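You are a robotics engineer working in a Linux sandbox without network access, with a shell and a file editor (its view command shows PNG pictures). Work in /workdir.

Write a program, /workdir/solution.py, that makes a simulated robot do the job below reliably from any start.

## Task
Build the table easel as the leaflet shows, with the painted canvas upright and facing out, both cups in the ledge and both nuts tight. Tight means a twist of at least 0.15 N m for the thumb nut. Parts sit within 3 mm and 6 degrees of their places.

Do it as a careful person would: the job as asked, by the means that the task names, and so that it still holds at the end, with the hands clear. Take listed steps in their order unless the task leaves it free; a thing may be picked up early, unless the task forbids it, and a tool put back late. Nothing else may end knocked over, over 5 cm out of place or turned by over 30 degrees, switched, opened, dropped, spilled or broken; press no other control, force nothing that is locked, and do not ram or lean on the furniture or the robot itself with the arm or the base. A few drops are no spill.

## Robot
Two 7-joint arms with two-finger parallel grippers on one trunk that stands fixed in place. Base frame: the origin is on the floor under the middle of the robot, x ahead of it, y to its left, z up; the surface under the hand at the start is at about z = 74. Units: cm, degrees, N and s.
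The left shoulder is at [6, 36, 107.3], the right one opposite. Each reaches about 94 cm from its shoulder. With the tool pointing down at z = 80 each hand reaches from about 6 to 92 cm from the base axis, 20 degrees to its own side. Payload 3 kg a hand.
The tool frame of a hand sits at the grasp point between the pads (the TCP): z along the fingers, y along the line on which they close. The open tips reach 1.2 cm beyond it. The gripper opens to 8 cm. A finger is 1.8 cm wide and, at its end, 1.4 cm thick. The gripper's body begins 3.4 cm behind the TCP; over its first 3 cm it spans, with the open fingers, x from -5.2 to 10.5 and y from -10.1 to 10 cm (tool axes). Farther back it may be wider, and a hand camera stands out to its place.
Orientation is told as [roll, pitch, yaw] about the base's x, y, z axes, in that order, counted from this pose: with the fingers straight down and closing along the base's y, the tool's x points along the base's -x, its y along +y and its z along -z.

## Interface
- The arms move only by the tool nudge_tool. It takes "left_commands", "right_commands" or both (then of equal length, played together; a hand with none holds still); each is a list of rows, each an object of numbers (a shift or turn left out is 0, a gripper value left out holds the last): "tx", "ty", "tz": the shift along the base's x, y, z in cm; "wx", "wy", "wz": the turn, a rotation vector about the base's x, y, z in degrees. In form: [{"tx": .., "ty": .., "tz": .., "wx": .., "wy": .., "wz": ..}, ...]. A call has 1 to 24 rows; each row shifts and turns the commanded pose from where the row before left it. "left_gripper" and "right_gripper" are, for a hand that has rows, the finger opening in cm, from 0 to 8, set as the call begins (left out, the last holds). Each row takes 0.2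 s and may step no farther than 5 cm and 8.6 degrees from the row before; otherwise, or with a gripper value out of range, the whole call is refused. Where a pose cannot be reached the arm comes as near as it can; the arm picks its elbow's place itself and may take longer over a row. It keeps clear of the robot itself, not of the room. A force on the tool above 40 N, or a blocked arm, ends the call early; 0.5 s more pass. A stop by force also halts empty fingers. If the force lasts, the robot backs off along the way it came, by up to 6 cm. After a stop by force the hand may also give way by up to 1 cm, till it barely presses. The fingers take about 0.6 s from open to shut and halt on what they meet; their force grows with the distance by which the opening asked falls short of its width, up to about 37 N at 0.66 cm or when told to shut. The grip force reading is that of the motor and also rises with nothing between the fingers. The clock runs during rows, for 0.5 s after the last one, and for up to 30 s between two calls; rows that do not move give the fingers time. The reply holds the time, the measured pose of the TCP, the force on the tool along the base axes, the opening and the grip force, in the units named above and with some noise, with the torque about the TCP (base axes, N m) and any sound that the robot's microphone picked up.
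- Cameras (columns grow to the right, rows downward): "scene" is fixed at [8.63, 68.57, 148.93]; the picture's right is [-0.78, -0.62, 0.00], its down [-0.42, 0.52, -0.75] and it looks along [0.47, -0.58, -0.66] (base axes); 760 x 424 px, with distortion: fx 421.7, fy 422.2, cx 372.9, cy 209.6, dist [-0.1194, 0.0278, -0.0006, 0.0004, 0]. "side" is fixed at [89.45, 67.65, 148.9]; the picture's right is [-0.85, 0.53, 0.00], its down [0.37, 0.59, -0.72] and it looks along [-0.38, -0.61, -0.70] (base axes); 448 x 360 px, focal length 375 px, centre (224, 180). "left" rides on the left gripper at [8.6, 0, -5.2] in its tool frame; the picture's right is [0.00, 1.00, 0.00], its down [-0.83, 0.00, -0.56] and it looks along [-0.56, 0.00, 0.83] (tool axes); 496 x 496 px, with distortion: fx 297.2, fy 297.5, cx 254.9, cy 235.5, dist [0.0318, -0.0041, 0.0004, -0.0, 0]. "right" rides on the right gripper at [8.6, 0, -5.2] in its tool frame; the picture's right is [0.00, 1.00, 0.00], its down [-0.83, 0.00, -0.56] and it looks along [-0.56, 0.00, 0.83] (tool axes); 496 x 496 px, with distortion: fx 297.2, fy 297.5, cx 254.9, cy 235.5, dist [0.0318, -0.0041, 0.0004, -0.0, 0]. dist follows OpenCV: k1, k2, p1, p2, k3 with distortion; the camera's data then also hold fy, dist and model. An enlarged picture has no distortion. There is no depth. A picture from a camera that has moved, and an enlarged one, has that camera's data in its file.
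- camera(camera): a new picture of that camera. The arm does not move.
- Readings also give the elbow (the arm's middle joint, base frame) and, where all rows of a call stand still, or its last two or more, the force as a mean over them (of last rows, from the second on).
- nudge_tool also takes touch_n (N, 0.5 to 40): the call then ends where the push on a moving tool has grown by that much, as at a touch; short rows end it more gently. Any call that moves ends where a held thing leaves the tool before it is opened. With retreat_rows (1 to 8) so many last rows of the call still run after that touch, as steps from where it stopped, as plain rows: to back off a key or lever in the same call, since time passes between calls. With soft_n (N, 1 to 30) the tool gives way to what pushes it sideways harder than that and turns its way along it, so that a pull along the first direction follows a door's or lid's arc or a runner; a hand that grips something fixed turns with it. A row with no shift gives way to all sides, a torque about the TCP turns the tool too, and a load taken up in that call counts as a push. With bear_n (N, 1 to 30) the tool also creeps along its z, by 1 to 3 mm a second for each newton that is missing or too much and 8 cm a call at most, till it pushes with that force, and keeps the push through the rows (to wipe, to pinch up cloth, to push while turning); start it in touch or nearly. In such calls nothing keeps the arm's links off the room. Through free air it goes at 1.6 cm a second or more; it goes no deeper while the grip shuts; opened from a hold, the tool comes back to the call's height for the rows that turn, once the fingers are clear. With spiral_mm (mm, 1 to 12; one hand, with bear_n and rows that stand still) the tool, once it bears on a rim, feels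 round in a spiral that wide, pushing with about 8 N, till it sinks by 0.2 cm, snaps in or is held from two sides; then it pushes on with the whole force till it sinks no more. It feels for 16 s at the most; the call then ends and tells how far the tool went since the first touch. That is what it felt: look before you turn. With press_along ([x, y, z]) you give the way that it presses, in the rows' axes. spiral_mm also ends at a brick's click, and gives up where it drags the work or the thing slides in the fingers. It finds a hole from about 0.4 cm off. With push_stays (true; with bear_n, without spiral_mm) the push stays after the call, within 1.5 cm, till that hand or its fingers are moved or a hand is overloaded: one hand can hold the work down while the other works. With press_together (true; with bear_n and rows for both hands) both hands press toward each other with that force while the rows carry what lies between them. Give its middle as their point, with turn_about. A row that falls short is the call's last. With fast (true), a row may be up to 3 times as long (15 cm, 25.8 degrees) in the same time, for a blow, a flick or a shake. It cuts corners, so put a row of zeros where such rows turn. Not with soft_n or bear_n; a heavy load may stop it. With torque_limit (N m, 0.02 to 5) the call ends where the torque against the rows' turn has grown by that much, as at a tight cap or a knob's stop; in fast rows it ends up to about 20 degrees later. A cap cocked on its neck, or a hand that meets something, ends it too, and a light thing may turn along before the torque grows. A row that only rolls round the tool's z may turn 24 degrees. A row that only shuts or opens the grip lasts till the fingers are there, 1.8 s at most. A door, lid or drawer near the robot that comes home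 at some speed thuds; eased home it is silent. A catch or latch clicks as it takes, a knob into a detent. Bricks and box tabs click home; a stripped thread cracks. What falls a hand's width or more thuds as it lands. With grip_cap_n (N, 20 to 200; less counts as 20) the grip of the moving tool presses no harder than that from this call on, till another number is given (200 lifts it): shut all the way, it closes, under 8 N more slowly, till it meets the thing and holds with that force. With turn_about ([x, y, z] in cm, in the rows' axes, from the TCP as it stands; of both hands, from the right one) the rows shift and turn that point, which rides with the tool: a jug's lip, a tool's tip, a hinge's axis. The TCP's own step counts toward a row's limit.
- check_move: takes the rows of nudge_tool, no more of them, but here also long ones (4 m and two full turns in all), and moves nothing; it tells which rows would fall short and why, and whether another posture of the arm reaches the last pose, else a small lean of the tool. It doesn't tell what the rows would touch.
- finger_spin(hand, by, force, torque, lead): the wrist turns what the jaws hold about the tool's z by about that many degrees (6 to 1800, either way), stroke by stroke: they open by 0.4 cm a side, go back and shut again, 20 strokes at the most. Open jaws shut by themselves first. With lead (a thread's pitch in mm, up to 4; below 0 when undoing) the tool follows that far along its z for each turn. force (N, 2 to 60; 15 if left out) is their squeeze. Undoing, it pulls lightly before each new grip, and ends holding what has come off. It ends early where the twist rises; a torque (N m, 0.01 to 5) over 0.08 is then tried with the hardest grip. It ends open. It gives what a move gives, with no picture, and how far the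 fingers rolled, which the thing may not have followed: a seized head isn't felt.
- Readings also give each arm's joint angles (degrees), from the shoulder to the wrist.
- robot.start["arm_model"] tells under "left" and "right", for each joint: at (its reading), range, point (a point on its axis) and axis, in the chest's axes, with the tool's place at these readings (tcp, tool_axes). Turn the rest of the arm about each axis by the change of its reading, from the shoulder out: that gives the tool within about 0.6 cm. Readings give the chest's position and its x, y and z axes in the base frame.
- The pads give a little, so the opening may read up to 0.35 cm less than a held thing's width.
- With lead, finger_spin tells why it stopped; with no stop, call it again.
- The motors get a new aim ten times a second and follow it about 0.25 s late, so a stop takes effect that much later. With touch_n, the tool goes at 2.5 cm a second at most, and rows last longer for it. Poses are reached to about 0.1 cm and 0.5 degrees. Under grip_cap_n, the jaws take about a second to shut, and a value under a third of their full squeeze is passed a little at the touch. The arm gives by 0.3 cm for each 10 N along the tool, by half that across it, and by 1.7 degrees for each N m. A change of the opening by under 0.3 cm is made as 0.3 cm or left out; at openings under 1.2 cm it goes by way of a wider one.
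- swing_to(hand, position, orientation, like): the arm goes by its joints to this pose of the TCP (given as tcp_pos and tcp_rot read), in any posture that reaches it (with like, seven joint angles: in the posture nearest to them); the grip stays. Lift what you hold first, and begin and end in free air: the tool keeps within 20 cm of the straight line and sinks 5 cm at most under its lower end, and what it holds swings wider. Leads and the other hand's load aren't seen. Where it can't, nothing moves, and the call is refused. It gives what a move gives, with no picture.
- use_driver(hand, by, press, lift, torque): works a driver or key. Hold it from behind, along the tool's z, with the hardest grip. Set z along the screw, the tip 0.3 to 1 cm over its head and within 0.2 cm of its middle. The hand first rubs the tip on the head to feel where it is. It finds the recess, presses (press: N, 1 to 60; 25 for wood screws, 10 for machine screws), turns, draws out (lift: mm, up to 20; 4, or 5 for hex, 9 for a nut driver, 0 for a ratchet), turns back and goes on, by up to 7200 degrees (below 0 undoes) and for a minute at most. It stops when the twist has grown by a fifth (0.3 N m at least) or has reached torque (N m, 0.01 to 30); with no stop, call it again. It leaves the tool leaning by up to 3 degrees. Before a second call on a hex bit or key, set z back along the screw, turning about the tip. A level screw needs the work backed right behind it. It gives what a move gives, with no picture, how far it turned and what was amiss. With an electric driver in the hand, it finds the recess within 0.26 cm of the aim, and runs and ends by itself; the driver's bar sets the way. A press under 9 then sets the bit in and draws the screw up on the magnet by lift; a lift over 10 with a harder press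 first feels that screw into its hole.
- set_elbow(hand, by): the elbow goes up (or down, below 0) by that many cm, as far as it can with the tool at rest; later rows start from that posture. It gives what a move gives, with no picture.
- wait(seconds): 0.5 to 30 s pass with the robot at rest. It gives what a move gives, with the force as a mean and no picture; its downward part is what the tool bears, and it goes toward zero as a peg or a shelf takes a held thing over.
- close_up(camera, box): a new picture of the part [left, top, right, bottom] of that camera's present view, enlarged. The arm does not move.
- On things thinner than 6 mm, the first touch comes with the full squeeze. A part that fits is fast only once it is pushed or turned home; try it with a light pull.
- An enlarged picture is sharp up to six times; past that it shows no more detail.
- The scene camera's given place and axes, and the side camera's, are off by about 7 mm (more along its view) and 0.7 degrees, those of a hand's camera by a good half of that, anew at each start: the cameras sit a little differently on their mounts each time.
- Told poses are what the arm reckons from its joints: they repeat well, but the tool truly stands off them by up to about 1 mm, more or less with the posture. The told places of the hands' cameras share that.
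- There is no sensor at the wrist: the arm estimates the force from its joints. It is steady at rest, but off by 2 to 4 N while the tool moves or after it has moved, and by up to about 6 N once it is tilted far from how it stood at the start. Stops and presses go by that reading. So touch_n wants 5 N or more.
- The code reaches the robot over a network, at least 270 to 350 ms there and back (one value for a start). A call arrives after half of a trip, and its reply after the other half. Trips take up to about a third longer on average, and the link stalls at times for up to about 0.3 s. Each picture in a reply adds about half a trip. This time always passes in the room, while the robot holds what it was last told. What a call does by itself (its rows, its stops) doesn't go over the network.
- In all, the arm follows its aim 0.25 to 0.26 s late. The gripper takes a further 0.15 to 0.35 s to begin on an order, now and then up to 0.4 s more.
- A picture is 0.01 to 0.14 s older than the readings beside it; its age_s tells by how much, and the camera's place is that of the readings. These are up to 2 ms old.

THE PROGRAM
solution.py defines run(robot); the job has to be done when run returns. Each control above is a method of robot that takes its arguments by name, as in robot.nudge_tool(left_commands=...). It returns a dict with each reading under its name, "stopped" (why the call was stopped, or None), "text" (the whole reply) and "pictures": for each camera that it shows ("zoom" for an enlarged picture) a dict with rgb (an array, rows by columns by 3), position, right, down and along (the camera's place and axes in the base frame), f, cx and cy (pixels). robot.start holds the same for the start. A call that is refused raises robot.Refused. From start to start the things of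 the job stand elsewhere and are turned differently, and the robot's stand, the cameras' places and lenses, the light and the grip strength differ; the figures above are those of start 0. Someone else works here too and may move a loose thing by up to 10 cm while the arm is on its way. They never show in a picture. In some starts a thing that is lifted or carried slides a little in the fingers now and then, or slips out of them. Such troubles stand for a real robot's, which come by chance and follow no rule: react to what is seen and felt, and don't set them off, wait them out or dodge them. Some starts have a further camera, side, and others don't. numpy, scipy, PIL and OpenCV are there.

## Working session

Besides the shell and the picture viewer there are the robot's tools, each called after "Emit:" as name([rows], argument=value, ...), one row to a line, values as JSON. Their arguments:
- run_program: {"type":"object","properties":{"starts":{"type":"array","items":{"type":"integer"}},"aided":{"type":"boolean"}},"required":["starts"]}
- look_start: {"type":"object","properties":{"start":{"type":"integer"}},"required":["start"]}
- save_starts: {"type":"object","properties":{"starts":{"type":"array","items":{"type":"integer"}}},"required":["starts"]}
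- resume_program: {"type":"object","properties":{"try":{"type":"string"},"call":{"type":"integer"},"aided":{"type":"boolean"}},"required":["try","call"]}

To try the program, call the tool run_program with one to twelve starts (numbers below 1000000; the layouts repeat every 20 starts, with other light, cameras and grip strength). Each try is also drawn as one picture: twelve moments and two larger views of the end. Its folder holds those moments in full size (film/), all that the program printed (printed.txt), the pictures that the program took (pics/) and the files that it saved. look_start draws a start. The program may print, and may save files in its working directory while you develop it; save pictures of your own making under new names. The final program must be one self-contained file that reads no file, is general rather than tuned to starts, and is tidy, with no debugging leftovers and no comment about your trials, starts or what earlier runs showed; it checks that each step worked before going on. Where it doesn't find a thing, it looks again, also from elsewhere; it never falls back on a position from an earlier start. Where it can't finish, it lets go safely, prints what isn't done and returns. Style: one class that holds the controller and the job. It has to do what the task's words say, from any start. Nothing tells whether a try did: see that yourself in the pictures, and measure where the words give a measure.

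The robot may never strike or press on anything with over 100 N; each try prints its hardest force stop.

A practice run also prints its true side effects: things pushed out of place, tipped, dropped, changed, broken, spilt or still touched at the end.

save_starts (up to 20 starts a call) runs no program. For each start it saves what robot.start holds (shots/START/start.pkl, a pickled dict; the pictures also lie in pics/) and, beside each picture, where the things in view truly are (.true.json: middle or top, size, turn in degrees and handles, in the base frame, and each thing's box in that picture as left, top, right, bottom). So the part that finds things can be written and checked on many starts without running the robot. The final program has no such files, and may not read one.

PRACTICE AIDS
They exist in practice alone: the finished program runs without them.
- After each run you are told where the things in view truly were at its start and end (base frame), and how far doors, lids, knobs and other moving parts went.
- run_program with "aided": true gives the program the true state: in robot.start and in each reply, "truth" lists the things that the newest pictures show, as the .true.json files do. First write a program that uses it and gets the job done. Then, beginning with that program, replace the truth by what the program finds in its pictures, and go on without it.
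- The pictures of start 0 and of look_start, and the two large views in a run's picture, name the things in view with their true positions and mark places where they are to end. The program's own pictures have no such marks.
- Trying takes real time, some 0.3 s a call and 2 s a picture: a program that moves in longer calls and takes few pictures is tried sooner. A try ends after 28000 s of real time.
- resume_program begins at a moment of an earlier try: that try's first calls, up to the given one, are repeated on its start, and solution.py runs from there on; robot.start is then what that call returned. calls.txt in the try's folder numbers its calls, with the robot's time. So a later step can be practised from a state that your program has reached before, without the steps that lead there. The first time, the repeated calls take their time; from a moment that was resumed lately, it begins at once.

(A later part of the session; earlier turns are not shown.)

Emit:
run_program(starts=[107,108,109,112,114,115,116,117,118])

```text
start 107: the program ran to its end; ended at 161 s after 73 calls; force stops 0; side effects: none; picture: runs/032_start107/film.png
truly, at the start (base frame, cm): easel base middle [47.9, 17.4, 76.1], turned -88.0 degrees; front stretcher middle [55.4, 38.7, 75.8], turned -89.0 degrees; upright middle [45.6, 42.0, 75.8], turned -33.0 degrees; corner brace middle [47.7, 2.5, 75.6], turned -105.0 degrees; corner brace middle [47.8, -5.2, 75.6], turned -105.0 degrees; upright middle [50.6, 42.1, 75.8], turned -33.0 degrees; corner brace middle [48.0, -12.9, 75.6], turned -105.0 degrees; corner brace middle [48.2, -20.6, 75.6], turned -105.0 degrees; canvas ledge middle [70.3, 45.7, 75.8], turned -68.0 degrees; painted canvas middle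 [70.1, -5.0, 82.4], turned -89.0 degrees; clamp rail middle [61.9, -4.7, 75.8], turned -89.0 degrees; dipper cup middle [59.0, -17.0, 76.6], turned -84.0 degrees; dipper cup middle [68.9, -16.2, 76.6], turned 25.0 degrees; thumb nut middle [54.6, 3.1, 75.5], turned 91.0 degrees; thumb nut middle [53.6, -4.9, 75.5], turned -3.0 degrees; long grey parts board middle [58.2, 16.7, 75.0], turned -89.0 degrees
truly, at the end (base frame, cm): easel base middle [47.9, 17.4, 76.1], turned -88.0 degrees; front stretcher middle [55.4, 38.7, 75.8], turned -89.0 degrees; upright middle [45.6, 42.0, 75.8], turned -33.0 degrees; corner brace middle [47.7, 2.5, 75.6], turned -105.0 degrees; corner brace middle [47.8, -5.2, 75.6], turned -105.0 degrees; upright middle [50.6, 42.1, 75.8], turned -33.0 degrees; corner brace middle [48.0, -12.9, 75.6], turned -105.0 degrees; corner brace middle [48.2, -20.6, 75.6], turned -105.0 degrees; canvas ledge middle [70.3, 45.7, 75.8], turned -68.0 degrees; painted canvas middle [70.1, -5.0, 82.4], turned -89.0 degrees; clamp rail middle [61.9, -4.7, 75.8], turned -89.0 degrees; dipper cup middle [59.0, -17.0, 76.6], turned -84.0 degrees; dipper cup middle [68.9, -16.2, 76.6], turned 25.0 degrees; thumb nut middle [54.6, 3.1, 75.5], turned 91.0 degrees; thumb nut middle [53.6, -4.9, 75.5], turned -3.0 degrees; folded white t-shirt middle [53.7, -41.9, 77.1], turned -89.0 degrees
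[73] FINISHED

start 108: the program ran to its end; ended at 165 s after 76 calls; force stops 0; side effects: none; picture: runs/032_start108/film.png
truly, at the start (base frame, cm): easel base middle [60.0, 12.3, 76.2], turned -93.0 degrees; front stretcher middle [56.6, 34.5, 75.8], turned -93.0 degrees; upright middle [47.1, 38.4, 75.8], turned -137.0 degrees; corner brace middle [46.6, -1.1, 75.6], turned -112.0 degrees; corner brace middle [46.3, -8.8, 75.6], turned -112.0 degrees; upright middle [52.1, 38.2, 75.8], turned -137.0 degrees; corner brace middle [45.9, -16.5, 75.6], turned -112.0 degrees; corner brace middle [45.6, -24.2, 75.6], turned -112.0 degrees; canvas ledge middle [65.6, 37.6, 75.8], turned -93.0 degrees; painted canvas middle [68.5, -10.1, 82.4], turned -93.0 degrees; clamp rail middle [60.3, -9.2, 75.8], turned -93.0 degrees; dipper cup middle [44.8, 16.6, 76.6], turned -34.0 degrees; dipper cup middle [56.8, -22.1, 76.6], turned 167.0 degrees; thumb nut middle [54.2, 0.8, 75.5], turned -48.0 degrees; thumb nut middle [54.2, -8.7, 75.5], turned -100.0 degrees; long grey parts board middle [58.0, 12.4, 75.0], turned -93.0 degrees
truly, at the end (base frame, cm): easel base middle [60.0, 12.3, 76.2], turned -93.0 degrees; front stretcher middle [56.6, 34.5, 75.8], turned -93.0 degrees; upright middle [47.1, 38.4, 75.8], turned -137.0 degrees; corner brace middle [46.6, -1.1, 75.6], turned -112.0 degrees; corner brace middle [46.3, -8.8, 75.6], turned -112.0 degrees; upright middle [52.1, 38.2, 75.8], turned -137.0 degrees; corner brace middle [45.9, -16.5, 75.6], turned -112.0 degrees; corner brace middle [45.6, -24.2, 75.6], turned -112.0 degrees; canvas ledge middle [65.6, 37.6, 75.8], turned -93.0 degrees; painted canvas middle [68.5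, -10.1, 82.4], turned -93.0 degrees; clamp rail middle [60.3, -9.2, 75.8], turned -93.0 degrees; dipper cup middle [44.8, 16.6, 76.6], turned -34.0 degrees; dipper cup middle [56.8, -22.1, 76.6], turned 167.0 degrees; thumb nut middle [54.2, 0.8, 75.5], turned -48.0 degrees; thumb nut middle [54.2, -8.7, 75.5], turned -100.0 degrees; folded white t-shirt middle [53.7, -47.0, 77.1], turned -89.0 degrees
[76] FINISHED

start 109: the program ran to its end; ended at 157 s after 74 calls; force stops 0; side effects: none; picture: runs/032_start109/film.png
truly, at the start (base frame, cm): easel base middle [52.2, 21.7, 76.2], turned -91.0 degrees; front stretcher middle [48.1, 43.7, 75.8], turned -91.0 degrees; upright middle [38.5, 47.3, 75.8], turned -164.0 degrees; corner brace middle [39.3, 7.8, 75.6], turned -112.0 degrees; corner brace middle [39.2, 0.1, 75.6], turned -112.0 degrees; upright middle [43.5, 47.3, 75.8], turned -164.0 degrees; corner brace middle [39.1, -7.6, 75.6], turned -112.0 degrees; corner brace middle [39.0, -15.3, 75.6], turned -112.0 degrees; canvas ledge middle [64.8, 52.1, 75.8], turned -129.0 degrees; painted canvas middle [61.4, -0.4, 82.4], turned -91.0 degrees; clamp rail middle [53.3, 0.1, 75.8], turned -91.0 degrees; dipper cup middle [57.8, -14.6, 76.6], turned -86.0 degrees; dipper cup middle [46.4, -5.4, 76.6], turned 70.0 degrees; thumb nut middle [47.9, 10.5, 75.5], turned 161.0 degrees; thumb nut middle [44.7, 0.9, 75.5], turned 13.0 degrees; long grey parts board middle [50.2, 21.7, 75.0], turned -91.0 degrees
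truly, at the end (base frame, cm): easel base middle [52.2, 21.7, 76.2], turned -91.0 degrees; front stretcher middle [48.1, 43.7, 75.8], turned -91.0 degrees; upright middle [38.5, 47.3, 75.8], turned -164.0 degrees; corner brace middle [39.3, 7.8, 75.6], turned -112.0 degrees; corner brace middle [39.2, 0.1, 75.6], turned -112.0 degrees; upright middle [43.5, 47.3, 75.8], turned -164.0 degrees; corner brace middle [39.1, -7.6, 75.6], turned -112.0 degrees; corner brace middle [39.0, -15.3, 75.6], turned -112.0 degrees; canvas ledge middle [64.8, 52.1, 75.8], turned -129.0 degrees; painted canvas middle [61.4, -0.4, 82.4], turned -91.0 degrees; clamp rail middle [53.3, 0.1, 75.8], turned -91.0 degrees; dipper cup middle [57.8, -14.6, 76.6], turned -86.0 degrees; dipper cup middle [46.4, -5.4, 76.6], turned 70.0 degrees; thumb nut middle [47.9, 10.5, 75.5], turned 161.0 degrees; thumb nut middle [44.7, 0.9, 75.5], turned 13.0 degrees; dotted petal middle [56.2, -77.0, 74.9], turned -11.0 degrees
[74] FINISHED

start 112: the program ran to its end; ended at 441 s after 232 calls; force stops 0; side effects: none; picture: runs/032_start112/film.png
truly, at the start (base frame, cm): easel base middle [44.4, 17.8, 76.2], turned -88.0 degrees; front stretcher middle [46.2, 40.0, 75.8], turned -90.0 degrees; upright middle [36.5, 43.5, 75.8], turned -130.0 degrees; corner brace middle [37.8, 4.0, 75.6], turned -109.0 degrees; corner brace middle [37.8, -3.7, 75.6], turned -109.0 degrees; upright middle [41.5, 43.5, 75.8], turned -130.0 degrees; corner brace middle [37.8, -11.4, 75.6], turned -109.0 degrees; corner brace middle [37.8, -19.1, 75.6], turned -109.0 degrees; canvas ledge middle [64.9, 34.2, 75.6], turned -77.0 degrees; painted canvas middle [60.0, -4.0, 82.4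], turned -90.0 degrees; clamp rail middle [51.8, -3.5, 75.8], turned -90.0 degrees; dipper cup middle [65.2, 2.0, 76.1], turned 24.0 degrees; dipper cup middle [49.9, -15.9, 76.6], turned -152.0 degrees; thumb nut middle [43.5, 5.2, 75.5], turned 121.0 degrees; thumb nut middle [44.7, -1.5, 75.5], turned 90.0 degrees; long grey parts board middle [48.5, 18.0, 75.0], turned -90.0 degrees
truly, at the end (base frame, cm): easel base middle [44.4, 17.8, 76.2], turned -88.0 degrees; front stretcher middle [46.2, 40.0, 75.8], turned -90.0 degrees; upright middle [36.5, 43.5, 75.8], turned -130.0 degrees; corner brace middle [37.8, 4.0, 75.6], turned -109.0 degrees; corner brace middle [37.8, -3.7, 75.6], turned -109.0 degrees; upright middle [41.5, 43.5, 75.8], turned -130.0 degrees; corner brace middle [37.8, -11.4, 75.6], turned -109.0 degrees; corner brace middle [37.8, -19.1, 75.6], turned -109.0 degrees; canvas ledge middle [64.9, 34.2, 75.6], turned -77.0 degrees; painted canvas middle [60.0, -4.0, 82.4], turned -90.0 degrees; clamp rail middle [51.8, -3.5, 75.8], turned -90.0 degrees; dipper cup middle [65.2, 2.0, 76.1], turned 24.0 degrees; dipper cup middle [49.9, -15.9, 76.6], turned -152.0 degrees; thumb nut middle [43.5, 5.2, 75.5], turned 121.0 degrees; thumb nut middle [44.7, -1.5, 75.5], turned 90.0 degrees; folded white t-shirt middle [43.7, -42.0, 77.1], turned -89.0 degrees
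[232] FINISHED

start 114: the program ran to its end; ended at 156 s after 73 calls; force stops 0; side effects: none; picture: runs/032_start114/film.png
truly, at the start (base frame, cm): easel base middle [45.9, 12.1, 76.2], turned -92.0 degrees; front stretcher middle [42.3, 34.2, 75.8], turned -92.0 degrees; upright middle [32.8, 38.1, 75.8], turned -169.0 degrees; corner brace middle [32.7, -1.4, 75.6], turned -115.0 degrees; corner brace middle [32.4, -9.1, 75.6], turned -115.0 degrees; upright middle [37.8, 37.9, 75.8], turned -169.0 degrees; corner brace middle [32.1, -16.8, 75.6], turned -115.0 degrees; corner brace middle [31.9, -24.5, 75.6], turned -115.0 degrees; canvas ledge middle [59.7, 41.2, 75.8], turned 115.0 degrees; painted canvas middle [54.6, -10.2, 82.4], turned -92.0 degrees; clamp rail middle [46.5, -9.4, 75.8], turned -92.0 degrees; dipper cup middle [55.8, -21.3, 76.6], turned 133.0 degrees; dipper cup middle [45.8, -22.5, 76.6], turned -55.0 degrees; thumb nut middle [45.8, 1.6, 75.5], turned -4.0 degrees; thumb nut middle [39.4, -7.2, 75.5], turned 88.0 degrees; leaflet middle [80.3, 7.8, 87.3], turned -91.0 degrees
truly, at the end (base frame, cm): easel base middle [45.9, 12.1, 76.2], turned -92.0 degrees; front stretcher middle [42.3, 34.2, 75.8], turned -92.0 degrees; upright middle [32.8, 38.1, 75.8], turned -169.0 degrees; corner brace middle [32.7, -1.4, 75.6], turned -115.0 degrees; corner brace middle [32.4, -9.1, 75.6], turned -115.0 degrees; upright middle [37.8, 37.9, 75.8], turned -169.0 degrees; corner brace middle [32.1, -16.8, 75.6], turned -115.0 degrees; corner brace middle [31.9, -24.5, 75.6], turned -115.0 degrees; canvas ledge middle [59.7, 41.2, 75.8], turned 115.0 degrees; painted canvas middle [54.6, -10.2, 82.4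], turned -92.0 degrees; clamp rail middle [46.5, -9.4, 75.8], turned -92.0 degrees; dipper cup middle [55.8, -21.3, 76.6], turned 133.0 degrees; dipper cup middle [45.8, -22.5, 76.6], turned -55.0 degrees; thumb nut middle [45.8, 1.6, 75.5], turned -4.0 degrees; thumb nut middle [39.4, -7.2, 75.5], turned 88.0 degrees; yellow t-shirt middle [65.7, -45.4, 76.8], its own corners (two of the hem, then the upper outer ends) [[72.0, -47.2, 74.2], [69.1, -38.5, 74.2], [66.1, -35.8, 74.1], [70.1, -53.6, 74.1]], the middle of its top edge [55.7, -43.3, 74.2], 20% lying open
[73] FINISHED

start 115: the program ran to its end; ended at 157 s after 72 calls; force stops 0; side effects: none; picture: runs/032_start115/film.png
truly, at the start (base frame, cm): easel base middle [68.5, 6.7, 76.1], turned -172.0 degrees; front stretcher middle [54.9, 28.5, 75.8], turned -89.0 degrees; upright middle [45.1, 31.8, 75.8], turned -166.0 degrees; corner brace middle [47.2, -7.7, 75.6], turned -112.0 degrees; corner brace middle [47.4, -15.4, 75.6], turned -112.0 degrees; upright middle [50.1, 31.9, 75.8], turned -166.0 degrees; corner brace middle [47.5, -23.1, 75.6], turned -112.0 degrees; corner brace middle [47.7, -30.8, 75.6], turned -112.0 degrees; canvas ledge middle [65.6, 32.7, 75.8], turned -77.0 degrees; painted canvas middle [69.6, -15.2, 82.4], turned -89.0 degrees; clamp rail middle [61.4, -14.9, 75.8], turned -89.0 degrees; dipper cup middle [62.8, -33.8, 76.6], turned 10.0 degrees; dipper cup middle [53.5, -38.9, 75.5], turned -3.0 degrees; thumb nut middle [49.0, 3.2, 75.5], turned 158.0 degrees; thumb nut middle [54.3, -13.0, 75.5], turned 91.0 degrees; long grey parts board middle [57.7, 6.5, 75.0], turned -89.0 degrees
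truly, at the end (base frame, cm): easel base middle [68.5, 6.7, 76.1], turned -172.0 degrees; front stretcher middle [54.9, 28.5, 75.8], turned -89.0 degrees; upright middle [45.1, 31.8, 75.8], turned -166.0 degrees; corner brace middle [47.2, -7.7, 75.6], turned -112.0 degrees; corner brace middle [47.4, -15.4, 75.6], turned -112.0 degrees; upright middle [50.1, 31.9, 75.8], turned -166.0 degrees; corner brace middle [47.5, -23.1, 75.6], turned -112.0 degrees; corner brace middle [47.7, -30.8, 75.6], turned -112.0 degrees; canvas ledge middle [65.6, 32.7, 75.8], turned -77.0 degrees; painted canvas middle [69.6, -15.2, 82.4], turned -89.0 degrees; clamp rail middle [61.4, -14.9, 75.8], turned -89.0 degrees; dipper cup middle [62.8, -33.8, 76.6], turned 10.0 degrees; dipper cup middle [53.5, -38.9, 75.5], turned -3.0 degrees; thumb nut middle [49.0, 3.2, 75.5], turned 158.0 degrees; thumb nut middle [54.3, -13.0, 75.5], turned 91.0 degrees; folded white t-shirt middle [53.7, -51.9, 77.1], turned -89.0 degrees
[72] FINISHED

start 116: the program ran to its end; ended at 230 s after 116 calls; force stops 0; side effects: none; picture: runs/032_start116/film.png
truly, at the start (base frame, cm): easel base middle [53.4, 19.4, 76.2], turned -88.0 degrees; front stretcher middle [48.2, 41.2, 75.8], turned -88.0 degrees; upright middle [38.4, 44.3, 75.8], turned -157.0 degrees; corner brace middle [41.2, 4.9, 75.6], turned -108.0 degrees; corner brace middle [41.5, -2.8, 75.6], turned -108.0 degrees; upright middle [43.4, 44.5, 75.8], turned -157.0 degrees; corner brace middle [41.8, -10.5, 75.6], turned -108.0 degrees; corner brace middle [42.1, -18.2, 75.6], turned -108.0 degrees; canvas ledge middle [66.7, 46.3, 75.7], turned 110.0 degrees; painted canvas middle [63.8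, -2.2, 82.4], turned -88.0 degrees; clamp rail middle [55.6, -2.0, 75.8], turned -88.0 degrees; dipper cup middle [39.9, 20.5, 76.6], turned -135.0 degrees; dipper cup middle [56.4, -16.4, 76.6], turned 41.0 degrees; thumb nut middle [48.1, 5.7, 75.5], turned 92.0 degrees; thumb nut middle [48.8, 1.2, 75.5], turned 65.0 degrees; long grey parts board middle [51.4, 19.3, 75.0], turned -88.0 degrees
truly, at the end (base frame, cm): easel base middle [53.4, 19.4, 76.2], turned -88.0 degrees; front stretcher middle [48.2, 41.2, 75.8], turned -88.0 degrees; upright middle [38.4, 44.3, 75.8], turned -157.0 degrees; corner brace middle [41.2, 4.9, 75.6], turned -108.0 degrees; corner brace middle [41.5, -2.8, 75.6], turned -108.0 degrees; upright middle [43.4, 44.5, 75.8], turned -157.0 degrees; corner brace middle [41.8, -10.5, 75.6], turned -108.0 degrees; corner brace middle [42.1, -18.2, 75.6], turned -108.0 degrees; canvas ledge middle [66.7, 46.3, 75.7], turned 110.0 degrees; painted canvas middle [63.8, -2.2, 82.4], turned -88.0 degrees; clamp rail middle [55.6, -2.0, 75.8], turned -88.0 degrees; dipper cup middle [39.9, 20.5, 76.6], turned -135.0 degrees; dipper cup middle [56.4, -16.4, 76.6], turned 41.0 degrees; thumb nut middle [48.1, 5.7, 75.5], turned 92.0 degrees; thumb nut middle [48.8, 1.2, 75.5], turned 65.0 degrees; folded white t-shirt middle [48.7, -41.9, 77.1], turned -89.0 degrees
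[116] FINISHED

start 117: the program ran to its end; ended at 156 s after 73 calls; force stops 0; side effects: none; picture: runs/032_start117/film.png
truly, at the start (base frame, cm): easel base middle [49.2, 12.4, 76.2], turned -92.0 degrees; front stretcher middle [45.8, 34.6, 75.8], turned -92.0 degrees; upright middle [36.2, 38.4, 75.8], turned -168.0 degrees; corner brace middle [35.9, -1.1, 75.6], turned -113.0 degrees; corner brace middle [35.6, -8.8, 75.6], turned -113.0 degrees; upright middle [41.2, 38.3, 75.8], turned -168.0 degrees; corner brace middle [35.3, -16.5, 75.6], turned -113.0 degrees; corner brace middle [35.0, -24.2, 75.6], turned -113.0 degrees; canvas ledge middle [64.2, 38.3, 75.7], turned -117.0 degrees; painted canvas middle [57.9, -9.9, 82.4], turned -92.0 degrees; clamp rail middle [49.7, -9.1, 75.8], turned -92.0 degrees; dipper cup middle [46.4, -28.0, 76.6], turned -27.0 degrees; dipper cup middle [42.3, -15.6, 76.6], turned 67.0 degrees; thumb nut middle [41.8, -2.1, 75.5], turned -33.0 degrees; thumb nut middle [42.7, -6.9, 75.5], turned 88.0 degrees; leaflet middle [80.0, -0.3, 87.3], turned -85.0 degrees
truly, at the end (base frame, cm): easel base middle [49.2, 12.4, 76.2], turned -92.0 degrees; front stretcher middle [45.8, 34.6, 75.8], turned -92.0 degrees; upright middle [36.2, 38.4, 75.8], turned -168.0 degrees; corner brace middle [35.9, -1.1, 75.6], turned -113.0 degrees; corner brace middle [35.6, -8.8, 75.6], turned -113.0 degrees; upright middle [41.2, 38.3, 75.8], turned -168.0 degrees; corner brace middle [35.3, -16.5, 75.6], turned -113.0 degrees; corner brace middle [35.0, -24.2, 75.6], turned -113.0 degrees; canvas ledge middle [64.2, 38.3, 75.7], turned -117.0 degrees; painted canvas middle [57.9, -9.9, 82.4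], turned -92.0 degrees; clamp rail middle [49.7, -9.1, 75.8], turned -92.0 degrees; dipper cup middle [46.4, -28.0, 76.6], turned -27.0 degrees; dipper cup middle [42.3, -15.6, 76.6], turned 67.0 degrees; thumb nut middle [41.8, -2.1, 75.5], turned -33.0 degrees; thumb nut middle [42.7, -6.9, 75.5], turned 88.0 degrees; folded white t-shirt middle [43.7, -47.0, 77.1], turned -89.0 degrees
[73] FINISHED

start 118: the program ran to its end; ended at 152 s after 72 calls; force stops 0; side effects: none; picture: runs/032_start118/film.png
truly, at the start (base frame, cm): easel base middle [58.3, 23.5, 76.1], turned -79.0 degrees; front stretcher middle [46.2, 45.5, 75.8], turned -92.0 degrees; upright middle [36.6, 49.4, 75.8], turned -172.0 degrees; corner brace middle [36.3, 9.8, 75.6], turned -116.0 degrees; corner brace middle [35.9, 2.2, 75.6], turned -116.0 degrees; upright middle [41.6, 49.2, 75.8], turned -172.0 degrees; corner brace middle [35.6, -5.5, 75.6], turned -116.0 degrees; corner brace middle [35.3, -13.2, 75.6], turned -116.0 degrees; canvas ledge middle [55.1, 48.6, 75.8], turned -92.0 degrees; painted canvas middle [58.2, 0.9, 82.4], turned -92.0 degrees; clamp rail middle [49.8, 2.2, 75.8], turned 98.0 degrees; dipper cup middle [43.8, -16.5, 76.6], turned -53.0 degrees; dipper cup middle [53.9, -13.5, 76.6], turned -81.0 degrees; thumb nut middle [43.2, 10.1, 75.5], turned 88.0 degrees; thumb nut middle [43.0, 4.1, 75.5], turned 88.0 degrees; long grey parts board middle [47.6, 23.4, 75.0], turned -92.0 degrees
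truly, at the end (base frame, cm): easel base middle [58.3, 23.5, 76.1], turned -79.0 degrees; front stretcher middle [46.2, 45.5, 75.8], turned -92.0 degrees; upright middle [36.6, 49.4, 75.8], turned -172.0 degrees; corner brace middle [36.3, 9.8, 75.6], turned -116.0 degrees; corner brace middle [35.9, 2.2, 75.6], turned -116.0 degrees; upright middle [41.6, 49.2, 75.8], turned -172.0 degrees; corner brace middle [35.6, -5.5, 75.6], turned -116.0 degrees; corner brace middle [35.3, -13.2, 75.6], turned -116.0 degrees; canvas ledge middle [55.1, 48.6, 75.8], turned -92.0 degrees; painted canvas middle [58.2, 0.9, 82.4], turned -92.0 degrees; clamp rail middle [49.8, 2.2, 75.8], turned 98.0 degrees; dipper cup middle [43.8, -16.5, 76.6], turned -53.0 degrees; dipper cup middle [53.9, -13.5, 76.6], turned -81.0 degrees; thumb nut middle [43.2, 10.1, 75.5], turned 88.0 degrees; thumb nut middle [43.0, 4.1, 75.5], turned 88.0 degrees; yellow petal middle [61.2, -77.0, 74.8], turned 8.0 degrees
[72] FINISHED
```

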